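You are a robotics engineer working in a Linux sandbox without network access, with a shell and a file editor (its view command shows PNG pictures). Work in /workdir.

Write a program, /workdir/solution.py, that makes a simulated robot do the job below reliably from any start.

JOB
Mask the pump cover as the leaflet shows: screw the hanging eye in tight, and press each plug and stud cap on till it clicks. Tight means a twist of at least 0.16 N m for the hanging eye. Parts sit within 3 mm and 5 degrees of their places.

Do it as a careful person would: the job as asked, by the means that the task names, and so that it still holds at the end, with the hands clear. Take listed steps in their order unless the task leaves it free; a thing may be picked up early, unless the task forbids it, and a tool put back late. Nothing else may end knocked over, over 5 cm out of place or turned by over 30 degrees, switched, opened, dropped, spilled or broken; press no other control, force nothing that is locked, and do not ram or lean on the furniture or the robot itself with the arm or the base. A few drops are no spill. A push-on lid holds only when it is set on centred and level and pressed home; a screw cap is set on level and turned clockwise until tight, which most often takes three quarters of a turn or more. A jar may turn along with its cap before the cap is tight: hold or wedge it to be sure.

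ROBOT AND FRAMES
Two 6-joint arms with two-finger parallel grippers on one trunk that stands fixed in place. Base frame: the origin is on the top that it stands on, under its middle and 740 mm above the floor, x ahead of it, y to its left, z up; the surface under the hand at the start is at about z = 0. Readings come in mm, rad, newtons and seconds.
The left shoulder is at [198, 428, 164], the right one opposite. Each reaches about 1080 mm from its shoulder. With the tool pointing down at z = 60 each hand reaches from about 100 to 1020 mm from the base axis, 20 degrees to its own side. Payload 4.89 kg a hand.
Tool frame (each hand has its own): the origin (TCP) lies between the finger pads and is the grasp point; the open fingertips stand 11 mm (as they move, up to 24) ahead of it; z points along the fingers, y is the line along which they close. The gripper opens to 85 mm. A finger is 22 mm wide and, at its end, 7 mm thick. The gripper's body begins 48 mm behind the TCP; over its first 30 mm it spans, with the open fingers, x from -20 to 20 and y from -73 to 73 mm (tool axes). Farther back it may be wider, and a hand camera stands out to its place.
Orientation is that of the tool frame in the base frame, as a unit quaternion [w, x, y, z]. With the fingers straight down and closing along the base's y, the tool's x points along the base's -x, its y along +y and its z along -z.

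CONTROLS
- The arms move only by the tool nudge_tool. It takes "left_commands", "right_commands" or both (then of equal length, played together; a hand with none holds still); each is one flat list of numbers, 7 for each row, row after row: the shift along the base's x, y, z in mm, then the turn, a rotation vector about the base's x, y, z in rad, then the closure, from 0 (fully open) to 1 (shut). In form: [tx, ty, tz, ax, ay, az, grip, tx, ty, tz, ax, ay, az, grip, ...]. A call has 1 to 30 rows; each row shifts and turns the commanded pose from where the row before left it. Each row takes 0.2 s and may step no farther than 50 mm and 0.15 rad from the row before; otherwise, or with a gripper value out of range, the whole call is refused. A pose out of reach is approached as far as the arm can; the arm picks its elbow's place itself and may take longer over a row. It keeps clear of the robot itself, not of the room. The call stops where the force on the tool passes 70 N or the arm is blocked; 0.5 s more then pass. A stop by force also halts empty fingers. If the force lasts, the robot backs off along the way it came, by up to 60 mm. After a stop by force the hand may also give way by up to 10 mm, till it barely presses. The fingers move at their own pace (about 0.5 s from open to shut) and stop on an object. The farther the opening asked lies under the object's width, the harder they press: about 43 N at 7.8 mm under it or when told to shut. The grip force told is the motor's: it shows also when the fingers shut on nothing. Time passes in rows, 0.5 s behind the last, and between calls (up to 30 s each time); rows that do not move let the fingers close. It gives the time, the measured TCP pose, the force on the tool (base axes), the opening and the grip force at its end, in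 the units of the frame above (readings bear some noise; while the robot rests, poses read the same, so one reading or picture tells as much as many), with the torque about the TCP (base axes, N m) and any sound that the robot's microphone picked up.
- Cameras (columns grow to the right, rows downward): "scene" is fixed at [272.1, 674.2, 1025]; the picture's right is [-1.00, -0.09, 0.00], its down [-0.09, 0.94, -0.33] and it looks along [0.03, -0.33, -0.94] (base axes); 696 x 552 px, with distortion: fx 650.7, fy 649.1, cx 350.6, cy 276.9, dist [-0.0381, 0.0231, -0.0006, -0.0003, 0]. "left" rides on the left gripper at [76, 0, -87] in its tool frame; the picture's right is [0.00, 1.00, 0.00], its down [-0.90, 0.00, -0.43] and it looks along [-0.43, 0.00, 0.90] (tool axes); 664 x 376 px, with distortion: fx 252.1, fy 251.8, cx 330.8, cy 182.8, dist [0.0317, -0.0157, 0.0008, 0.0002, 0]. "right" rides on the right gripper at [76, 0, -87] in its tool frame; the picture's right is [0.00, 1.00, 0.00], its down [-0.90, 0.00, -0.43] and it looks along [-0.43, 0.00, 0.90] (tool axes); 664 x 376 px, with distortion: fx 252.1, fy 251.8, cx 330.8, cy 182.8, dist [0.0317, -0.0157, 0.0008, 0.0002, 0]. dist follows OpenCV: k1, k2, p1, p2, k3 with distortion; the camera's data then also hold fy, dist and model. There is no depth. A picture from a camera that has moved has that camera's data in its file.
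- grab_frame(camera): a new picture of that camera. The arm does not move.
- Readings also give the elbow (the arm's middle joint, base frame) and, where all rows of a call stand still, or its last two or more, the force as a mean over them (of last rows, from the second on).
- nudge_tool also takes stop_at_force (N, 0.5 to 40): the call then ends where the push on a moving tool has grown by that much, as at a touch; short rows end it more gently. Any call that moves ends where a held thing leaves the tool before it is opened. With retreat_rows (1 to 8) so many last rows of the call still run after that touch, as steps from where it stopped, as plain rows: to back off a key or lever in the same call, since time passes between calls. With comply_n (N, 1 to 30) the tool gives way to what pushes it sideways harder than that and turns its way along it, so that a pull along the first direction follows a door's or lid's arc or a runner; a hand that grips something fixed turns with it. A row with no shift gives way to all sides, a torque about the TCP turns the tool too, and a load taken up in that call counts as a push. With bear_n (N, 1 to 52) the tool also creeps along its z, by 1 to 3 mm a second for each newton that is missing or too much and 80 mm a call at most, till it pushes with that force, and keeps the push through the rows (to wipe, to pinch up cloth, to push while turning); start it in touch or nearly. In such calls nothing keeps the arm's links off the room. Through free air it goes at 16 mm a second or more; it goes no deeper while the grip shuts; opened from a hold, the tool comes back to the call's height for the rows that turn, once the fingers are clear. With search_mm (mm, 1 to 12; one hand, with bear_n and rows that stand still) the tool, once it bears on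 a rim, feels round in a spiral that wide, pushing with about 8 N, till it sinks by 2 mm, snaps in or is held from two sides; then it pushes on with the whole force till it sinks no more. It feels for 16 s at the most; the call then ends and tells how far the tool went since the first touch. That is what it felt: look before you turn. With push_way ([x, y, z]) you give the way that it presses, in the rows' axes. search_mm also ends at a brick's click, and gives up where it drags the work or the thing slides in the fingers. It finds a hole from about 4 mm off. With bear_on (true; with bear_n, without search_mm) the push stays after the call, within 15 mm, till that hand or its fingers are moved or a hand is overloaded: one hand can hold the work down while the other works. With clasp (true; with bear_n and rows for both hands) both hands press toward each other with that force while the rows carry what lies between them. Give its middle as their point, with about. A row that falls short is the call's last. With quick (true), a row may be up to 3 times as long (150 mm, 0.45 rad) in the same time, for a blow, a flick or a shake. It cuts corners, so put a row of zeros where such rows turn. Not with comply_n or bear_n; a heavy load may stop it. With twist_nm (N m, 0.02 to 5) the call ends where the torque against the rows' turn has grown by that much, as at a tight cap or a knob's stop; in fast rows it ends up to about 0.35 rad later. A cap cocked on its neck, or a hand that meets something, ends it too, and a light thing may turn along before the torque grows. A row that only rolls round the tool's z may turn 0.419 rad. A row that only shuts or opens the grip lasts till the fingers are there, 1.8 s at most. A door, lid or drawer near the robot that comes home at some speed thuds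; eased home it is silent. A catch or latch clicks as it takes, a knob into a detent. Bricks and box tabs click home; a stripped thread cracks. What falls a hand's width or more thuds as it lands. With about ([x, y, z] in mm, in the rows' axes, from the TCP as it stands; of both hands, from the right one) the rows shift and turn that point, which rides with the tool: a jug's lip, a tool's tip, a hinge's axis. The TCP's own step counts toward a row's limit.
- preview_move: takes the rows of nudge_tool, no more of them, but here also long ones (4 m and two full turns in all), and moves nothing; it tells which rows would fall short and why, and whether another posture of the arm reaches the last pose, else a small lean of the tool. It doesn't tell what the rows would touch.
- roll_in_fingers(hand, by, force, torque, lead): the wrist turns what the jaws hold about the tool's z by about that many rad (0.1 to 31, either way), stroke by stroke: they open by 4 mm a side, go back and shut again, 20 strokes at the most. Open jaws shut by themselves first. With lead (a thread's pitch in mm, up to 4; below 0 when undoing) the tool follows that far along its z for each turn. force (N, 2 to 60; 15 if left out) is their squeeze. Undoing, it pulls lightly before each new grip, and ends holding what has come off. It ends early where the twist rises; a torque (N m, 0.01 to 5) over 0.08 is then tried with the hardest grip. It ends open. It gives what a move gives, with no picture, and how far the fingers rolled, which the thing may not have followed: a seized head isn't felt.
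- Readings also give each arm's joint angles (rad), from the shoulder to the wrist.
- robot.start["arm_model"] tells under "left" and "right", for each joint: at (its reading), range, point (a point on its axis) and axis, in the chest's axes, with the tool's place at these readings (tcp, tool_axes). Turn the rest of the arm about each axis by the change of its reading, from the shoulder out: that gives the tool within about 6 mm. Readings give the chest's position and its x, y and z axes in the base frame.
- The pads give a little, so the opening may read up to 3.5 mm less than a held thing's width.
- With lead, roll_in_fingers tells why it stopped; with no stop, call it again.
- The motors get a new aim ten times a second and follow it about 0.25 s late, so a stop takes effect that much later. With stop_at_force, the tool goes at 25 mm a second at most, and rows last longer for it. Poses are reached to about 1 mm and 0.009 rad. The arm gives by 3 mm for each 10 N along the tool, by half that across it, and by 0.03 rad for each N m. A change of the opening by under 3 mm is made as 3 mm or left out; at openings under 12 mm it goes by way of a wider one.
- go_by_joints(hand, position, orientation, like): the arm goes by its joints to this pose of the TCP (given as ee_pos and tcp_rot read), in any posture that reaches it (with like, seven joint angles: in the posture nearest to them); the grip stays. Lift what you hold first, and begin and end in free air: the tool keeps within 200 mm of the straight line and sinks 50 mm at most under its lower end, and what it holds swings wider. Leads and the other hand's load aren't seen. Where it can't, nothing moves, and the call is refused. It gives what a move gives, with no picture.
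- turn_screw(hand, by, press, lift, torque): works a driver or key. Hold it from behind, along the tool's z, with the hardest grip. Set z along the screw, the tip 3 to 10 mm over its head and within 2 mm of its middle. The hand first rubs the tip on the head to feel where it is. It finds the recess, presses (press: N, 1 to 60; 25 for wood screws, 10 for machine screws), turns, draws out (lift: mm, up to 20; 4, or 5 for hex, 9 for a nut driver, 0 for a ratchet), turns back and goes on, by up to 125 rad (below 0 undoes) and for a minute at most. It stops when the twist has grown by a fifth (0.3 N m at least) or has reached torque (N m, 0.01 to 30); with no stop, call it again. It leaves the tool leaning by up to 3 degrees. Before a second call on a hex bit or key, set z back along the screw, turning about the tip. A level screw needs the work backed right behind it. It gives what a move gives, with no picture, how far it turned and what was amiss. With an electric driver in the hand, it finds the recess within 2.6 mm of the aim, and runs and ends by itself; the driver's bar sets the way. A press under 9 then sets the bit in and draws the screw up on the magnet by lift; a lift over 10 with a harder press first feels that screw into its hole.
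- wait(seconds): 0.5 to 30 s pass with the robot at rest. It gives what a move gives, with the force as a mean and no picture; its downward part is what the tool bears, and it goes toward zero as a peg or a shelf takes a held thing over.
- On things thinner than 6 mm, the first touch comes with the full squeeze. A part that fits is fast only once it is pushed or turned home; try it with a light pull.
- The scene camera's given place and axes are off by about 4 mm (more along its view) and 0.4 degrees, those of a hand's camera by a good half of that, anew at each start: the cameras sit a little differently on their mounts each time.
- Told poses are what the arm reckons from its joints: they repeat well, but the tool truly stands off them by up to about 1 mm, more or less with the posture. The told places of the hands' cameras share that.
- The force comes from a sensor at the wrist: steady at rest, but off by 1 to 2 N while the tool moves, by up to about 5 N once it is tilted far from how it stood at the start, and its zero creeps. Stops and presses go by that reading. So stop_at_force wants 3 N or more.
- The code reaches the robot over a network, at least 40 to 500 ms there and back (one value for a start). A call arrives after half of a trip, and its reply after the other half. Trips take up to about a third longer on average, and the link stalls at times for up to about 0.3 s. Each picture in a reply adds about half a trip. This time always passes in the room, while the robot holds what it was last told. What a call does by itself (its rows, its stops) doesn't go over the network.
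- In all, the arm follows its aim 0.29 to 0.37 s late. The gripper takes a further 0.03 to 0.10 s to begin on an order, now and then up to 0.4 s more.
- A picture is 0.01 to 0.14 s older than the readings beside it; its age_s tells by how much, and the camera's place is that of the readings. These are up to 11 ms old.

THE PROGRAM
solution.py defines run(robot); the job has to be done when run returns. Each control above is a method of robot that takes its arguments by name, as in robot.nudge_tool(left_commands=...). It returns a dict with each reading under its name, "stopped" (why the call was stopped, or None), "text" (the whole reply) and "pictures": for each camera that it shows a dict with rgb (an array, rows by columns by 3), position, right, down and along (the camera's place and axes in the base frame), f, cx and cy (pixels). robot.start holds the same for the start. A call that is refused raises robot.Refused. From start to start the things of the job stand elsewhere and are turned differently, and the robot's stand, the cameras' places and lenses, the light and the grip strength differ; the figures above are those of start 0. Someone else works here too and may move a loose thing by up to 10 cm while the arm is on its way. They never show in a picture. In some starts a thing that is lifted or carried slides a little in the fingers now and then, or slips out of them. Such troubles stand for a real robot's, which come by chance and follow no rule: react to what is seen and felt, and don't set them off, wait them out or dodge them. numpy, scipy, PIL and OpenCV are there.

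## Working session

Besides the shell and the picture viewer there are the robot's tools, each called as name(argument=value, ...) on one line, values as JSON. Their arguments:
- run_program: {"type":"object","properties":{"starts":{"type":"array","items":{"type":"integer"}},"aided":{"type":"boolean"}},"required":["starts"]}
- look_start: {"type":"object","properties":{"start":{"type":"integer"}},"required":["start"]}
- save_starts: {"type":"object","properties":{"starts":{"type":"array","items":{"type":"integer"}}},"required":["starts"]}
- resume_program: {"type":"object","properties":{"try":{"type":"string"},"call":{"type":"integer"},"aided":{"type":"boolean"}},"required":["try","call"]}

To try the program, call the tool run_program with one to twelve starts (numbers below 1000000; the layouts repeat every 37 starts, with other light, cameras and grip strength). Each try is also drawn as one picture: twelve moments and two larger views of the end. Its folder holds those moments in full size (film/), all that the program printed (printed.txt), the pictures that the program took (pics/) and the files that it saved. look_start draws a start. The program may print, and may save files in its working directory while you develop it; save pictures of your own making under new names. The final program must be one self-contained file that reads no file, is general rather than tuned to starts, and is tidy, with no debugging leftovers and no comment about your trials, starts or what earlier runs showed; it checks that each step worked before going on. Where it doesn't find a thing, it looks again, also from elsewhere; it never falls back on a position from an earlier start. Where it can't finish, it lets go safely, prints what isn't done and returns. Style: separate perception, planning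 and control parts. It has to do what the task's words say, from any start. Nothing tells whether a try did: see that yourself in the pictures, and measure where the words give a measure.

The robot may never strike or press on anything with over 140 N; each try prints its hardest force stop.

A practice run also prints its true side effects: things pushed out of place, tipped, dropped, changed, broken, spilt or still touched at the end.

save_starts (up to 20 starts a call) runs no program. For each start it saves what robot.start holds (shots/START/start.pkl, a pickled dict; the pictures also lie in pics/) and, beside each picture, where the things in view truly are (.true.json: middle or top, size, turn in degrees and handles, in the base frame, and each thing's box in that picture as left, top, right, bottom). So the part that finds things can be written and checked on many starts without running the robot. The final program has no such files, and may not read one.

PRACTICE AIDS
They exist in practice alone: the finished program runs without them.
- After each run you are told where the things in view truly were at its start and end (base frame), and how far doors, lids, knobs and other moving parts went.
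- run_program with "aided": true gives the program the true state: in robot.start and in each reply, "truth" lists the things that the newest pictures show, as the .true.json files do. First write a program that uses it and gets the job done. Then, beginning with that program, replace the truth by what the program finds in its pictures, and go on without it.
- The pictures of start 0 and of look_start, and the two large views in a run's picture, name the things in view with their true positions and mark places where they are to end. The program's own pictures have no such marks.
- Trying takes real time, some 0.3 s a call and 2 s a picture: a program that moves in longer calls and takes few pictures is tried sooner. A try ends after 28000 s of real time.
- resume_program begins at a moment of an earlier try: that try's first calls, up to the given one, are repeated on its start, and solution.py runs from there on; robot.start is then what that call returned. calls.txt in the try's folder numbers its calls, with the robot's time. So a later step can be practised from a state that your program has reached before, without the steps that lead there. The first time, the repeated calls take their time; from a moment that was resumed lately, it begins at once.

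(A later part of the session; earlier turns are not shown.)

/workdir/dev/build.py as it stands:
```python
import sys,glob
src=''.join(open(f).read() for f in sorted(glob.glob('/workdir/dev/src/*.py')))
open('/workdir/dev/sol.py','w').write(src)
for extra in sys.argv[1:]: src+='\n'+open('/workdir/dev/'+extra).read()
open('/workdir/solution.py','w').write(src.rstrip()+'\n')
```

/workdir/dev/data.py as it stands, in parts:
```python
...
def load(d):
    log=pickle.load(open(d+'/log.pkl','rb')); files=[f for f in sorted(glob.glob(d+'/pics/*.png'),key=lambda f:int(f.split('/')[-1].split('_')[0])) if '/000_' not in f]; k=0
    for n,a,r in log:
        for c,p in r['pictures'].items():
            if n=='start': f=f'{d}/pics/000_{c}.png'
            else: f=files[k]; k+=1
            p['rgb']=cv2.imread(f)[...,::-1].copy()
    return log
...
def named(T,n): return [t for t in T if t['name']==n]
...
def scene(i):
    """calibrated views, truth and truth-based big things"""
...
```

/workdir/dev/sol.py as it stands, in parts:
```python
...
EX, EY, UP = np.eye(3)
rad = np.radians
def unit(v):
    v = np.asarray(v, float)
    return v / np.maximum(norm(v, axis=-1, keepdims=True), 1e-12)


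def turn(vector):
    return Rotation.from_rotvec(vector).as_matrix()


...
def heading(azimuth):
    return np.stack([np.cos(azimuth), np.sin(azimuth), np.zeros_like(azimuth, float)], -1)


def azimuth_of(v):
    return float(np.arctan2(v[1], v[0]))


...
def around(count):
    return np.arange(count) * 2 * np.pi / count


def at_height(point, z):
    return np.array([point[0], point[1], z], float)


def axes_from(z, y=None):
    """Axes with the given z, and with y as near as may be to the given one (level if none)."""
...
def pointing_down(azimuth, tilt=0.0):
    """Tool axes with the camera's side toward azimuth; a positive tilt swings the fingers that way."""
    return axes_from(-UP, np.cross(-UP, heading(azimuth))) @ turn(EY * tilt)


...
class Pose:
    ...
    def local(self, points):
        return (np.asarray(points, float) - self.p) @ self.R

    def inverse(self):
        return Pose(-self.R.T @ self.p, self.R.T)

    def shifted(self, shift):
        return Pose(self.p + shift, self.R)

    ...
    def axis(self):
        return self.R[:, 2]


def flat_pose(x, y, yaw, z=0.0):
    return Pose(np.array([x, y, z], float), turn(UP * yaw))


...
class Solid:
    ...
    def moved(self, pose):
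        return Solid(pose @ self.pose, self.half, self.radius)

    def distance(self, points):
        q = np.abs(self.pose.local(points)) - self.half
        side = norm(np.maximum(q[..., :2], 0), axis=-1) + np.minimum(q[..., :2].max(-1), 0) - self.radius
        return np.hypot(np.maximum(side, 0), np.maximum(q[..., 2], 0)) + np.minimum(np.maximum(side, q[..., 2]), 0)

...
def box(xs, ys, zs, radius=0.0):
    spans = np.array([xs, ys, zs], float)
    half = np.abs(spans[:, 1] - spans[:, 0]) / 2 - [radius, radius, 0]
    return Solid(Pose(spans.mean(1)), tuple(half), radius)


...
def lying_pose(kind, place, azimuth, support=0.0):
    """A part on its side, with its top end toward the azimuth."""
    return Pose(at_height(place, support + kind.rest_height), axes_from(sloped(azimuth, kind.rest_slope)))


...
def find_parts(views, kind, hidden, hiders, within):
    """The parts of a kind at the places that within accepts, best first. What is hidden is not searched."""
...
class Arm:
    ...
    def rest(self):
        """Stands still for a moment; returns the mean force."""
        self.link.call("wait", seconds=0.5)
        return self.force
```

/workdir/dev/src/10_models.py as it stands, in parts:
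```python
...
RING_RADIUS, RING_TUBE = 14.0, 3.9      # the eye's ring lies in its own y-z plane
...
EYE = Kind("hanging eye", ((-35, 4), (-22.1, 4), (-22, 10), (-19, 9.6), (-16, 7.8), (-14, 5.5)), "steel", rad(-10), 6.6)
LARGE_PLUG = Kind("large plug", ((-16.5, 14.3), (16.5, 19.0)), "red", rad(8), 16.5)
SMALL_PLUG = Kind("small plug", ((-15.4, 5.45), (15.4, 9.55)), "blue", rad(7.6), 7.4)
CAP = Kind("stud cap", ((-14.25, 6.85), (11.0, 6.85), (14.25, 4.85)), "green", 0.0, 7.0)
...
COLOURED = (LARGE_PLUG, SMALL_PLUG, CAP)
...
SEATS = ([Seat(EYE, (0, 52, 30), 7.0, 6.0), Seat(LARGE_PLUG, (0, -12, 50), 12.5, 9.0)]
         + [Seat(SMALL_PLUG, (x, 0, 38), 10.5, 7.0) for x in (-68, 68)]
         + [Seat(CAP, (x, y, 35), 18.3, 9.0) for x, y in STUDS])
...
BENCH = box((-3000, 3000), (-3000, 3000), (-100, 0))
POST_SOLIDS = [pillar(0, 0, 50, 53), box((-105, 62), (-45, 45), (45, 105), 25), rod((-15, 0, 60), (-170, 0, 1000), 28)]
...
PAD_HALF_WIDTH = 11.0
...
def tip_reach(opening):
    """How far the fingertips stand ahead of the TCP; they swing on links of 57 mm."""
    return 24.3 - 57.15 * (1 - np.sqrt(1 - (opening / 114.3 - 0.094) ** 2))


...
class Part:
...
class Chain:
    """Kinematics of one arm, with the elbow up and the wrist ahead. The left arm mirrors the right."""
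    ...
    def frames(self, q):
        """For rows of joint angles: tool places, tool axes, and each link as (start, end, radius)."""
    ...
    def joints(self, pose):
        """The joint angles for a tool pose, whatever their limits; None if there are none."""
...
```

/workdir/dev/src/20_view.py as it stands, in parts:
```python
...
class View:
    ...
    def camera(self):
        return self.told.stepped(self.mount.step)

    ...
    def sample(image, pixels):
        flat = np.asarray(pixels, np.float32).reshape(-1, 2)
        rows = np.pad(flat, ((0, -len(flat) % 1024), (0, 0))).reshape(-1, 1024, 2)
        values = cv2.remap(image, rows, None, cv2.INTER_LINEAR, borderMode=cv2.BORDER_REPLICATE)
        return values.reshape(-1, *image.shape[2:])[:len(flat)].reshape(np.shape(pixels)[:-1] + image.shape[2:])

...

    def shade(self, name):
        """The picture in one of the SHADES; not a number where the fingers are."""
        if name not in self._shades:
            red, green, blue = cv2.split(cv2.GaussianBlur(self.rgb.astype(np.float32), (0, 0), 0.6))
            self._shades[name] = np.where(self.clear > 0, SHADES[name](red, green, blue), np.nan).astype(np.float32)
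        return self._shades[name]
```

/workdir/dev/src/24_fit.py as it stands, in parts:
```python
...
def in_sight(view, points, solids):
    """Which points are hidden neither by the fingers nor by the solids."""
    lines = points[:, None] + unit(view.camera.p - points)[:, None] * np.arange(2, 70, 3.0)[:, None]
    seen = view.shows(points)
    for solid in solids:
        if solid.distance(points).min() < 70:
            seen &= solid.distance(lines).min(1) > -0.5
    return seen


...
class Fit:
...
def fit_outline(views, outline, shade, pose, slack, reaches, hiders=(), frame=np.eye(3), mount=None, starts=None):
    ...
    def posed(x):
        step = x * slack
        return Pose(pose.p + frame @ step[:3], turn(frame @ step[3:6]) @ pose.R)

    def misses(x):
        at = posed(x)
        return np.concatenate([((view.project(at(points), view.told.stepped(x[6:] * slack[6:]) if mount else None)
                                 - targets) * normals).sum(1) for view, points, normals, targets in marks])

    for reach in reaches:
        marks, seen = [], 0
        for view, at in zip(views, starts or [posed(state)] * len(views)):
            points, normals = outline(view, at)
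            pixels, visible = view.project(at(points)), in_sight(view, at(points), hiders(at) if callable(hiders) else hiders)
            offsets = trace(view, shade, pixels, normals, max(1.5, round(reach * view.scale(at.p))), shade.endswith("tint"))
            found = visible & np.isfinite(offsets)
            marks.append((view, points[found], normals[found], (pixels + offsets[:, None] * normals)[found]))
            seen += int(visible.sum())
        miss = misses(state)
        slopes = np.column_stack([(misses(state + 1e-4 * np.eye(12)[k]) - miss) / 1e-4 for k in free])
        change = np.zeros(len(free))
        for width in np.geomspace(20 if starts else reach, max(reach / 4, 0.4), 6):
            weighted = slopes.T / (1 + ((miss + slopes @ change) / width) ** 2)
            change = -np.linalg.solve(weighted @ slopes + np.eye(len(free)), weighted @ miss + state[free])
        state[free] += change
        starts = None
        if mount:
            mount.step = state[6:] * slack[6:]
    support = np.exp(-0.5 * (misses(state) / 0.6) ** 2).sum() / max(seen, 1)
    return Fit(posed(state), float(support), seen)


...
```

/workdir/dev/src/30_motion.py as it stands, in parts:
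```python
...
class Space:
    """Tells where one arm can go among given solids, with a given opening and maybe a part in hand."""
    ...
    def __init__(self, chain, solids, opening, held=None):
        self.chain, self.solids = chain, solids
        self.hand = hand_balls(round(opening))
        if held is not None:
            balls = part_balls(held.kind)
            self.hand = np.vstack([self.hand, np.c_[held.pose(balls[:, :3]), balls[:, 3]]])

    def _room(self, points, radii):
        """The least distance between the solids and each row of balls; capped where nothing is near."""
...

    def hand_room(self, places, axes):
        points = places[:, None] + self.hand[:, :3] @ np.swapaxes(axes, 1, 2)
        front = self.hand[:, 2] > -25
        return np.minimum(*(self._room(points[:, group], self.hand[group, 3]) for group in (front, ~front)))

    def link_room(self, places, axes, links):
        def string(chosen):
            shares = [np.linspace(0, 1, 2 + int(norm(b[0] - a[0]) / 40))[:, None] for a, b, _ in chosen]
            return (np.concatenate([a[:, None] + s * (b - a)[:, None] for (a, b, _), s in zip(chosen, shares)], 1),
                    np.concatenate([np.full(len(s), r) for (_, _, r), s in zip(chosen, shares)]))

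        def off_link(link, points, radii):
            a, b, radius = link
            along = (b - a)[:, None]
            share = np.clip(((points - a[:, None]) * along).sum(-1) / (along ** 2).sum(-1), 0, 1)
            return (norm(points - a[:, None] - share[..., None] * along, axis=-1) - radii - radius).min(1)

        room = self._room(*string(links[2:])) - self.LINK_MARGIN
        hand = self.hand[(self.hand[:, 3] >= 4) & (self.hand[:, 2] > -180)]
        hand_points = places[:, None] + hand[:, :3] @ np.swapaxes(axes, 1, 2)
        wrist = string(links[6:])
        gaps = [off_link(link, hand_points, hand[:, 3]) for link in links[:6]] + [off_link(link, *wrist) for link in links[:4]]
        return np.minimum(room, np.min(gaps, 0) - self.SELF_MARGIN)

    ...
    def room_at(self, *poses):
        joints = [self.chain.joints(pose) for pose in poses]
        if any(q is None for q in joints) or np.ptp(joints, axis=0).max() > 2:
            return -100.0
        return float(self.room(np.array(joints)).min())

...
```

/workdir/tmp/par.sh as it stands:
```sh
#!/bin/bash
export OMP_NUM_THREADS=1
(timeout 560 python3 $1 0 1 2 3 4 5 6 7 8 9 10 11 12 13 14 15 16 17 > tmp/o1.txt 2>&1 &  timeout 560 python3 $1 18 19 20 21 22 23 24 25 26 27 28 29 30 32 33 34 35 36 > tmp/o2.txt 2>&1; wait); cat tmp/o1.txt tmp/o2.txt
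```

```bash
cd /workdir && export OMP_NUM_THREADS=1 && cat > dev/src/32_plan.py <<'E'
# ======================================================================================
# Planning: grasps, and places for the part in hand
# ======================================================================================

CLEARANCE = 1.2     # that the fingers keep from what a part rests on
HOVER = 45.0        # above a grasp or a place; the hand comes and goes straight up and down by this much
TILTS = rad([0, 12, 24, 32, 39, 45, 50])
GRIP_HEIGHTS = {LARGE_PLUG: (12,), SMALL_PLUG: (9, 12), CAP: (3, 6.5)}


@dataclass(frozen=True, eq=False)
class Pinch:
    """A line through a part along which the pads can hold it."""
    point: np.ndarray
    across: np.ndarray
    width: float
    merit: float = 0.0


@dataclass(frozen=True, eq=False)
class Grasp:
    tool: Pose
    held: Part      # with its pose in the tool frame
    width: float
    opening: float
    merit: float


@dataclass(frozen=True, eq=False)
class Placing:
    tool: Pose
    opening: float
    merit: float
    seat: Seat = None   # None for a place on the bench


def pinches(part):
    kind, pose = part.kind, part.pose
    found = [Pinch(pose(UP * (kind.top - kind.foot) / 2), pose.axis, kind.top + kind.foot, -2)]
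    if kind is EYE:
        found += [Pinch(pose.p, pose.R @ [0, np.cos(swing), np.sin(swing)], 2 * kind.top, -3 * abs(swing))
                  for swing in rad([0, -22, 22, -45, 45])]
        highest = unit(UP - pose.R[:, 0] * pose.R[2, 0])
        found += [Pinch(pose.p + 7 * highest, pose.R[:, 0], 2 * RING_TUBE, 1)]
    else:
        standing = abs(pose.axis[2]) > 0.95
        lines = unit(np.cross(heading(around(24)[:12]) if standing else UP[None], pose.axis))
        width = 2 * max(radius for _, radius in kind.profile)
        found += [Pinch(pose(UP * height), line, width) for line in lines for height in GRIP_HEIGHTS[kind]]
    return [pinch for pinch in found if abs(pinch.across[2]) < 0.65]


def raised_clear(spaces, places, axes, way):
    """Hand places, moved along way as far as the pads need for their clearance."""
    for _ in range(3):
        lack = CLEARANCE - np.min([space.pad_room(places, axes) for space in spaces], 0)
        places = places + way * np.maximum(lack, 0)[:, None]
    return places


def shaft_room(space, tool):
    """The least room of the arm as the tool goes straight up from a pose to its hover."""
    return space.room_at(*(tool.shifted(UP * rise) for rise in (0, 10, 25, HOVER)))


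def grasps(chain, solids, part):
    """The grasps of a part that have room among the solids, best first."""
    solids, found = solids + (part.solids()[1:] if part.kind is EYE else []), []
    for pinch, gap in product(pinches(part), (6.0, 3.0)):
        spaces = [Space(chain, solids, pinch.width + 2 * gap), Space(chain, solids, pinch.width)]
        tip, down = tip_reach(pinch.width), unit(pinch.across * pinch.across[2] - UP)
        turns = [axes_from(down, side * pinch.across) @ turn(EY * tilt) for side in (-1, 1) for tilt in np.r_[TILTS, -TILTS[1:]]]
        offsets = np.array([(x, 0, tip - 8) for x in (0, -3, 3, -6, 6)])
        axes = np.repeat(turns, len(offsets), 0)
        places = raised_clear(spaces, pinch.point - np.einsum("nij,nj->ni", axes, np.tile(offsets, (len(turns), 1))), axes, -down)
        x, _, z = np.einsum("nji,nj->in", axes, pinch.point - places)
        cover = np.minimum(PAD_HALF_WIDTH - np.abs(x), tip - z)
        room = np.min([space.hand_room(places, axes) for space in spaces], 0)
        merits = np.where((cover > 2.5) & (room > CLEARANCE - 0.3), np.minimum(cover, 4.5) + 0.15 * cover, -np.inf)
        for first in range(0, len(merits), len(offsets)):
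            best = first + merits[first:first + len(offsets)].argmax()
            tool = Pose(places[best], axes[best])
            if np.isfinite(merits[best]) and shaft_room(spaces[0], tool) > CLEARANCE - 0.3:
                merit = merits[best] + pinch.merit + 0.4 * gap + 0.2 * min(spaces[0].body_room(tool), 10)
                found.append(Grasp(tool, replace(part, pose=tool.inverse() @ part.pose), pinch.width, pinch.width + 2 * gap, merit))
    return sorted(found, key=lambda grasp: -grasp.merit)


def seated_pose(cover, seat, depth, yaw=0.0):
    """A part, upright, with its lower end that far past the mouth of its seat."""
    return cover @ Pose(np.add(seat.mouth, UP * (seat.kind.foot - depth)), turn(UP * yaw))


def seatings(chain, solids, held, width, cover, seats):
    """The ways to stand the part in hand in one of the seats, best first."""
    if held.pose.axis[2] > -0.22:
        return []
    space, found = Space(chain, solids, width + 10), []
    for seat, yaw in product(seats, around(24)):
        tool = seated_pose(cover, seat, seat.entry, yaw) @ held.pose.inverse()
        if space.hand_room(tool.p[None], tool.R[None])[0] > 1.5:
            room = shaft_room(space, tool)
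            if room > 1.5:
                found.append(Placing(tool, width + 10, 0.5 * min(room, 4) + 0.2 * min(space.body_room(tool), 12), seat))
    return sorted(found, key=lambda placing: -placing.merit)


def layings(chain, solids, held, width, spots):
    """Ways to put the part in hand down at one of the spots, with where it then rests; the first spots first."""
    kind, space, bare = held.kind, Space(chain, solids, width + 10), Space(chain, [BENCH], width + 10)
    rests = [lying_pose(kind, np.zeros(3), 0.0) @ Pose(np.zeros(3), turn(UP * spin)) for spin in around(2 if kind is EYE else 24)]
    rests += [Pose(UP * kind.foot)] * (kind is LARGE_PLUG)
    tools = [rest.shifted(UP) @ held.pose.inverse() for rest in rests]
    places, axes = np.array([tool.p for tool in tools]), np.array([tool.R for tool in tools])
    falls = raised_clear([bare], places, axes, UP)[:, 2] - places[:, 2]
    falls += np.maximum(4 - bare.hand_room(places + np.outer(falls + 3, UP), axes), 0)
    best = np.argmin(falls + 4 * axes[:, 2, 2] + 20 * np.abs(axes[:, 2, 1]) - [8 * rest.axis[2] for rest in rests])
    for spot, yaw in product(spots if falls[best] < 25 else [], around(12)):
        shift = Pose(at_height(spot, 0), turn(UP * yaw))
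        tool = shift @ tools[best].shifted(UP * falls[best])
        if shaft_room(space, tool) > CLEARANCE - 0.3 and space.body_room(tool.shifted(UP * 10)) > 10:
            yield Placing(tool, width + 10, 0.0), Part(kind, shift @ rests[best])


def direct_grasps(chain, solids, candidates, cover, seats):
    """Those of the grasps from which the part can be stood in a seat, best first."""
    merits = {}
    for grasp in [grasp for grasp in candidates if grasp.held.pose.axis[2] < -0.22][:24]:
        placings = seatings(chain, solids, grasp.held, grasp.width, cover, seats)
        if placings:
            merits[grasp] = grasp.merit + placings[0].merit + 0.04 * min(len(placings), 12)
    return sorted(merits, key=lambda grasp: -merits[grasp])


def upright_hands(space, point, azimuths, tilts=(0.0,)):
    """Hand poses with the fingertips on a point that have room, the roomiest and least tilted first."""
    tools = {Pose(point - axes[:, 2] * tip_reach(space.opening), axes): tilt
             for azimuth, tilt in product(azimuths, tilts) for axes in [pointing_down(azimuth, tilt)]}
    merits = {tool: min(shaft_room(space, tool), 8) for tool in tools}
    return sorted((tool for tool in tools if merits[tool] > 1.5), key=lambda tool: 40 * abs(tools[tool]) - merits[tool])


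E
python3 - <<'E'
p='/workdir/dev/src/30_motion.py'; s=open(p).read()
s=s.replace("self.chain, self.solids = chain, solids\n","self.chain, self.solids, self.opening = chain, solids, opening\n")
a=s.index("    def hand_room("); b=s.index("    def link_room(")
s=s[:a]+'''    def _hand_room(self, places, axes, front):
        balls = self.hand[(self.hand[:, 2] > -15) == front]
        return self._room(places[:, None] + balls[:, :3] @ np.swapaxes(axes, 1, 2), balls[:, 3])

    def pad_room(self, places, axes):
        return self._hand_room(places, axes, True)

    def hand_room(self, places, axes):
        return np.minimum(self._hand_room(places, axes, True), self._hand_room(places, axes, False))

    def body_room(self, tool):
        """The room of all but the pads."""
        q = self.chain.joints(tool)
        return min(self._hand_room(tool.p[None], tool.R[None], False)[0], self.link_room(*self.chain.frames(q))[0])

'''+s[b:]
open(p,'w').write(s)
E
python3 dev/build.py
cat > tmp/p16.py <<'E'
import sys,time,os; sys.path.insert(0,'/workdir/dev'); sys.path.insert(0,'/workdir/tmp')
from data import *
def parts_of(i,V,T,S):
    f=f'/workdir/tmp/parts{i}.pkl'
    if not os.path.exists(f):
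        hid=S.ls+POST_SOLIDS+S.chain.solids(np.zeros(6))[:2]; out=[]
        for k,kind in enumerate((EYE,)+COLOURED):
            n=[1,1,2,4][k]
            if kind is EYE and len(V)>=15:
                c=named(T,'hanging eye')[0]['centre']; F=find_parts(V[9:12],EYE,hid+S.cs,S.cs+S.hs,lambda p:norm(p[:2]-c[:2])<50)
            else: F=find_parts(V[:5]+V[5:9]+V[12:15],kind,hid+(S.cs if kind is EYE else []),S.cs+S.hs,lambda p:-250<p@S.U<950 and -340<p@S.W<420)
            for s,p in F[:n]:
                t=min(named(T,kind.name),key=lambda t:norm(p.pose.p-t['centre'])); P=p.pose
                if kind is LARGE_PLUG: P=Pose(np.array(t['centre'])-[0,0,.5])
                elif kind is not EYE and abs(t['tilt']-90+np.degrees(kind.rest_slope))<4: P=lying_pose(kind,t['centre'],azimuth_of(P.axis),12. if t['centre'][2]>15 else 0.)
                out.append((k,P.p,P.R))
        pickle.dump(out,open(f,'wb'))
    return [Part(((EYE,)+COLOURED)[k],Pose(p,R)) for k,p,R in pickle.load(open(f,'rb'))]
def fixed_of(S,V):
    far=Chain('right' if S.m>0 else 'left',S.log[0][2]); r=[r for n,a,r in S.log if n=='nudge_tool'][3]
    q=np.delete(r[('right' if S.m>0 else 'left')+'_joint angles'],2)
    return [BENCH,box((480,900),(-2000,2000),(0,2000)).moved(flat_pose(0,0,azimuth_of(S.W)))]+POST_SOLIDS+far.solids(q)+S.cs+S.ls+S.hs
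if __name__=='__main__':
  for i in map(int,sys.argv[1:]):
    V,T,S=scene(i); P=parts_of(i,V,T,S); t0=time.time(); o=f'{i}:'; fx=fixed_of(S,V); free=list(SEATS)
    for p in list(P):
        P.remove(p); so=fx+[s for q in P for s in q.solids()]
        G=grasps(S.chain,so,p); seats=[s for s in free if s.kind is p.kind]
        D=direct_grasps(S.chain,so,G,S.cover,seats)
        o+=f' | {p.kind.colour[0].upper()} '
        if D:
            g=D[0]; pl=seatings(S.chain,so,g.held,g.width,S.cover,seats); seat=pl[0].seat
            o+=f"t{np.degrees(np.arccos(-g.tool.R[2,2]))*np.sign(g.tool.R[2,0]):.0f} a{np.degrees(np.arccos(-g.held.pose.axis[2])):.0f} g{(g.opening-g.width)/2:.0f} n{len(pl)}"
        else: seat=seats[0]; o+=f'RELAY {len(G)}' if G else 'NONE'
        free.remove(seat); fx=fx+Part(p.kind,seated_pose(S.cover,seat,seat.depth)).solids()
    print(o,f'{time.time()-t0:.0f}s',flush=True)
E
tmp/par.sh tmp/p16.py
```

```text
Traceback (most recent call last):
  File "/workdir/tmp/p16.py", line 25, in <module>
    V,T,S=scene(i); P=parts_of(i,V,T,S); t0=time.time(); o=f'{i}:'; fx=fixed_of(S,V); free=list(SEATS)
                      ~~~~~~~~^^^^^^^^^
  File "/workdir/tmp/p16.py", line 11, in parts_of
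    else: F=find_parts(V[:5]+V[5:9]+V[12:15],kind,hid+(S.cs if kind is EYE else []),S.cs+S.hs,lambda p:-250<p@S.U<950 and -340<p@S.W<420)
            ~~~~~~~~~~^^^^^^^^^^^^^^^^^^^^^^^^^^^^^^^^^^^^^^^^^^^^^^^^^^^^^^^^^^^^^^^^^^^^^^^^^^^^^^^^^^^^^^^^^^^^^^^^^^^^^^^^^^^^^^^^^^^
  File "/workdir/dev/sol.py", line 911, in find_parts
    found.append((score, exact_part(views, kind, pose, hiders)))
                         ~~~~~~~~~~^^^^^^^^^^^^^^^^^^^^^^^^^^^
  File "/workdir/dev/sol.py", line 893, in exact_part
    fit = fit_either_way(views, kind, pose, hiders)
  File "/workdir/dev/sol.py", line 888, in fit_either_way
    fits = [fit_freely(views, kind, start, (3.5, 3, 2, 1.5), hiders) for start in starts]
            ~~~~~~~~~~^^^^^^^^^^^^^^^^^^^^^^^^^^^^^^^^^^^^^^^^^^^^^^
  File "/workdir/dev/sol.py", line 802, in fit_freely
    return fit_part(views, kind, pose, [shift] * 3 + [swing, swing, swing * (kind is EYE)], reaches, hiders, pose.R)
  File "/workdir/dev/sol.py", line 797, in fit_part
    return fit_outline(views, lambda view, at: hull_outline(view, at, kind.profile), f"{kind.colour} tint",
  File "/workdir/dev/sol.py", line 755, in fit_outline
    pixels, visible = view.project(at(points)), in_sight(view, at(points), hiders(at) if callable(hiders) else hiders)
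                                                ~~~~~~~~^^^^^^^^^^^^^^^^^^^^^^^^^^^^^^^^^^^^^^^^^^^^^^^^^^^^^^^^^^^^^^
  File "/workdir/dev/sol.py", line 705, in in_sight
    seen = view.shows(points)
  File "/workdir/dev/sol.py", line 465, in shows
    return self.sample(self.clear, self.project(points)) > 0.99
           ~~~~~~~~~~~^^^^^^^^^^^^^^^^^^^^^^^^^^^^^^^^^^
  File "/workdir/dev/sol.py", line 444, in sample
    values = cv2.remap(image, rows, None, cv2.INTER_LINEAR, borderMode=cv2.BORDER_REPLICATE)
cv2.error: OpenCV(4.12.0) /io/opencv/modules/imgproc/src/imgwarp.cpp:1703: error: (-215:Assertion failed) !_map1.empty() in function 'remap'

Traceback (most recent call last):
  File "/workdir/tmp/p16.py", line 25, in <module>
    V,T,S=scene(i); P=parts_of(i,V,T,S); t0=time.time(); o=f'{i}:'; fx=fixed_of(S,V); free=list(SEATS)
                      ~~~~~~~~^^^^^^^^^
  File "/workdir/tmp/p16.py", line 11, in parts_of
    else: F=find_parts(V[:5]+V[5:9]+V[12:15],kind,hid+(S.cs if kind is EYE else []),S.cs+S.hs,lambda p:-250<p@S.U<950 and -340<p@S.W<420)
            ~~~~~~~~~~^^^^^^^^^^^^^^^^^^^^^^^^^^^^^^^^^^^^^^^^^^^^^^^^^^^^^^^^^^^^^^^^^^^^^^^^^^^^^^^^^^^^^^^^^^^^^^^^^^^^^^^^^^^^^^^^^^^
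  File "/workdir/dev/sol.py", line 911, in find_parts
    found.append((score, exact_part(views, kind, pose, hiders)))
                         ~~~~~~~~~~^^^^^^^^^^^^^^^^^^^^^^^^^^^
  File "/workdir/dev/sol.py", line 893, in exact_part
    fit = fit_either_way(views, kind, pose, hiders)
  File "/workdir/dev/sol.py", line 888, in fit_either_way
    fits = [fit_freely(views, kind, start, (3.5, 3, 2, 1.5), hiders) for start in starts]
            ~~~~~~~~~~^^^^^^^^^^^^^^^^^^^^^^^^^^^^^^^^^^^^^^^^^^^^^^
  File "/workdir/dev/sol.py", line 802, in fit_freely
    return fit_part(views, kind, pose, [shift] * 3 + [swing, swing, swing * (kind is EYE)], reaches, hiders, pose.R)
  File "/workdir/dev/sol.py", line 797, in fit_part
    return fit_outline(views, lambda view, at: hull_outline(view, at, kind.profile), f"{kind.colour} tint",
  File "/workdir/dev/sol.py", line 755, in fit_outline
    pixels, visible = view.project(at(points)), in_sight(view, at(points), hiders(at) if callable(hiders) else hiders)
                                                ~~~~~~~~^^^^^^^^^^^^^^^^^^^^^^^^^^^^^^^^^^^^^^^^^^^^^^^^^^^^^^^^^^^^^^
  File "/workdir/dev/sol.py", line 705, in in_sight
    seen = view.shows(points)
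  File "/workdir/dev/sol.py", line 465, in shows
    return self.sample(self.clear, self.project(points)) > 0.99
           ~~~~~~~~~~~^^^^^^^^^^^^^^^^^^^^^^^^^^^^^^^^^^
  File "/workdir/dev/sol.py", line 444, in sample
    values = cv2.remap(image, rows, None, cv2.INTER_LINEAR, borderMode=cv2.BORDER_REPLICATE)
cv2.error: OpenCV(4.12.0) /io/opencv/modules/imgproc/src/imgwarp.cpp:1703: error: (-215:Assertion failed) !_map1.empty() in function 'remap'
```

```bash
cd /workdir && export OMP_NUM_THREADS=1 && python3 - <<'E'
p='/workdir/dev/src/20_view.py'; s=open(p).read()
s=s.replace("np.pad(flat, ((0, -len(flat) % 1024), (0, 0)))","np.pad(flat, ((0, 1024 - len(flat) % 1024), (0, 0)))")
s=s.replace('''    def shade(self, name):''','''    def faces(self, point):
        """Whether a point lies in the picture, or not far outside of it."""
        across, down, depth = self.camera.local(point)
        return depth > 30 and abs(across) < 1.8 * depth and abs(down) < 1.2 * depth

    def shade(self, name):''')
open(p,'w').write(s)
p='/workdir/dev/src/24_fit.py'; s=open(p).read()
s=s.replace('''        for view, at in zip(views, starts or [posed(state)] * len(views)):
            points, normals''','''        for view, at in zip(views, starts or [posed(state)] * len(views)):
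            if not view.faces(at.p):
                continue
            points, normals''')
s=s.replace('''        miss = misses(state)
''','''        if not seen:
            return Fit(pose, 0.0, 0)
        miss = misses(state)
''')
s=s.replace("if solid.distance(points).min() < 70:","if solid.distance(points).min(initial=np.inf) < 70:")
s=s.replace(".sum() / max(seen, 1)",".sum() / seen")
open(p,'w').write(s)
E
python3 dev/build.py; tmp/par.sh tmp/p16.py
```

```text
0: | S t-24 a76 g6 n3 | R t0 a0 g6 n21 | B NONE | B t-45 a37 g6 n12 | G t-45 a45 g6 n28 | G t32 a58 g6 n7 | G RELAY 34 | G t-24 a66 g6 n1 45s
1: | S t45 a57 g6 n7 | R t39 a39 g6 n17 | B RELAY 12 | B t-12 a70 g6 n3 | G RELAY 8 | G t32 a58 g6 n3 | G t-32 a58 g3 n1 | G RELAY 30 32s
2: | S NONE | R t32 a32 g6 n18 | B t45 a37 g6 n29 | B t-45 a37 g6 n15 | G t-45 a45 g6 n29 | G RELAY 42 | G t-45 a45 g6 n13 | G RELAY 24 56s
3: | S NONE | R t39 a39 g6 n13 | B t45 a37 g6 n25 | B t45 a37 g6 n13 | G RELAY 18 | G t50 a40 g6 n21 | G RELAY 8 | G RELAY 66 39s
4: | S t1 a56 g6 n7 | R t0 a0 g6 n23 | B t-12 a70 g6 n8 | B t45 a37 g6 n12 | G RELAY 30 | G t45 a45 g6 n20 | G t-45 a45 g6 n17 | G t-24 a66 g6 n7 44s
5: | S RELAY 6 | R t39 a39 g6 n16 | B RELAY 44 | B RELAY 52 | G t-45 a45 g6 n29 | G t50 a3 g6 n68 | G t-45 a45 g6 n13 | G RELAY 54 61s
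6: | S RELAY 42 | R t32 a32 g6 n13 | B t24 a58 g6 n8 | B t-12 a70 g6 n7 | G t-45 a45 g6 n31 | G t-39 a51 g6 n15 | G t-45 a45 g6 n15 | G t45 a45 g6 n5 54s
7: | S t45 a55 g6 n6 | R t24 a24 g6 n13 | B t-12 a70 g6 n8 | B t32 a50 g6 n7 | G t45 a45 g6 n25 | G t-24 a66 g6 n7 | G RELAY 62 | G RELAY 94 48s
8: | S t-24 a76 g6 n2 | R t0 a0 g6 n23 | B RELAY 24 | B NONE | G t-45 a45 g6 n27 | G t-45 a45 g6 n21 | G t-39 a51 g3 n5 | G RELAY 98 47s
9: | S t-24 a76 g6 n4 | R t39 a39 g6 n9 | B t24 a58 g6 n5 | B RELAY 64 | G RELAY 50 | G RELAY 6 | G t45 a45 g6 n13 | G t39 a15 g6 n15 31s
10: | S RELAY 34 | R t0 a0 g6 n23 | B t45 a37 g6 n26 | B RELAY 8 | G t45 a45 g6 n29 | G RELAY 34 | G t-24 a66 g6 n13 | G RELAY 4 41s
18: | S t-24 a76 g6 n1 | R t39 a39 g6 n12 | B RELAY 18 | B t-45 a37 g6 n11 | G RELAY 30 | G t39 a51 g6 n16 | G RELAY 48 | G t45 a45 g6 n7 36s
19: | S NONE | R t39 a39 g6 n13 | B t-12 a70 g6 n2 | B t50 a32 g6 n10 | G RELAY 44 | G t50 a40 g6 n21 | G t-24 a66 g6 n5 | G RELAY 42 40s
20: | S RELAY 4 | R t39 a39 g6 n15 | B t-32 a50 g6 n13 | B RELAY 26 | G t45 a45 g6 n25 | G RELAY 22 | G RELAY 8 | G t-45 a45 g6 n6 41s
21: | S t45 a55 g6 n9 | R t39 a39 g6 n15 | B RELAY 64 | B t-39 a43 g6 n6 | G RELAY 4 | G t32 a58 g6 n2 | G t-24 a66 g6 n4 | G t45 a45 g6 n6 38s
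22: | S NONE | R t-12 a12 g6 n23 | B RELAY 42 | B t-45 a37 g6 n16 | G t45 a45 g6 n32 | G RELAY 28 | G t45 a45 g6 n13 | G t-45 a45 g6 n13 38s
23: | S t45 a55 g6 n4 | R t39 a39 g6 n13 | B RELAY 18 | B t45 a37 g6 n13 | G RELAY 72 | G t-39 a51 g6 n13 | G t-39 a51 g6 n6 | G RELAY 48 46s
24: | S RELAY 8 | R t32 a32 g6 n13 | B t-12 a70 g6 n5 | B t45 a37 g6 n14 | G t32 a58 g6 n4 | G RELAY 22 | G RELAY 98 | G RELAY 96 27s
25: | S t45 a55 g6 n5 | R t32 a32 g6 n22 | B t45 a37 g6 n26 | B t45 a37 g6 n12 | G t-39 a51 g6 n17 | G RELAY 32 | G t-45 a45 g6 n15 | G t-24 a66 g6 n7 52s
26: | S t-24 a76 g3 n1 | R t-39 a39 g6 n14 | B RELAY 20 | B t45 a37 g6 n15 | G t45 a45 g6 n32 | G t-39 a51 g6 n17 | G t45 a45 g6 n12 | G RELAY 30 56s
27: | S t-24 a76 g6 n2 | R t-39 a39 g6 n12 | B NONE | B NONE | G t-45 a45 g6 n29 | G RELAY 6 | G t45 a45 g6 n15 | G t-24 a66 g6 n7 41s
28: | S RELAY 46 | R t39 a39 g6 n14 | B RELAY 64 | B t45 a37 g6 n9 | G t32 a58 g6 n9 | G RELAY 44 | G t45 a45 g6 n8 | G RELAY 95 34s
29: | S RELAY 10 | R t12 a12 g6 n23 | B RELAY 26 | B t45 a37 g6 n14 | G RELAY 32 | G t-24 a66 g6 n13 | G RELAY 44 | G RELAY 32 29s
```

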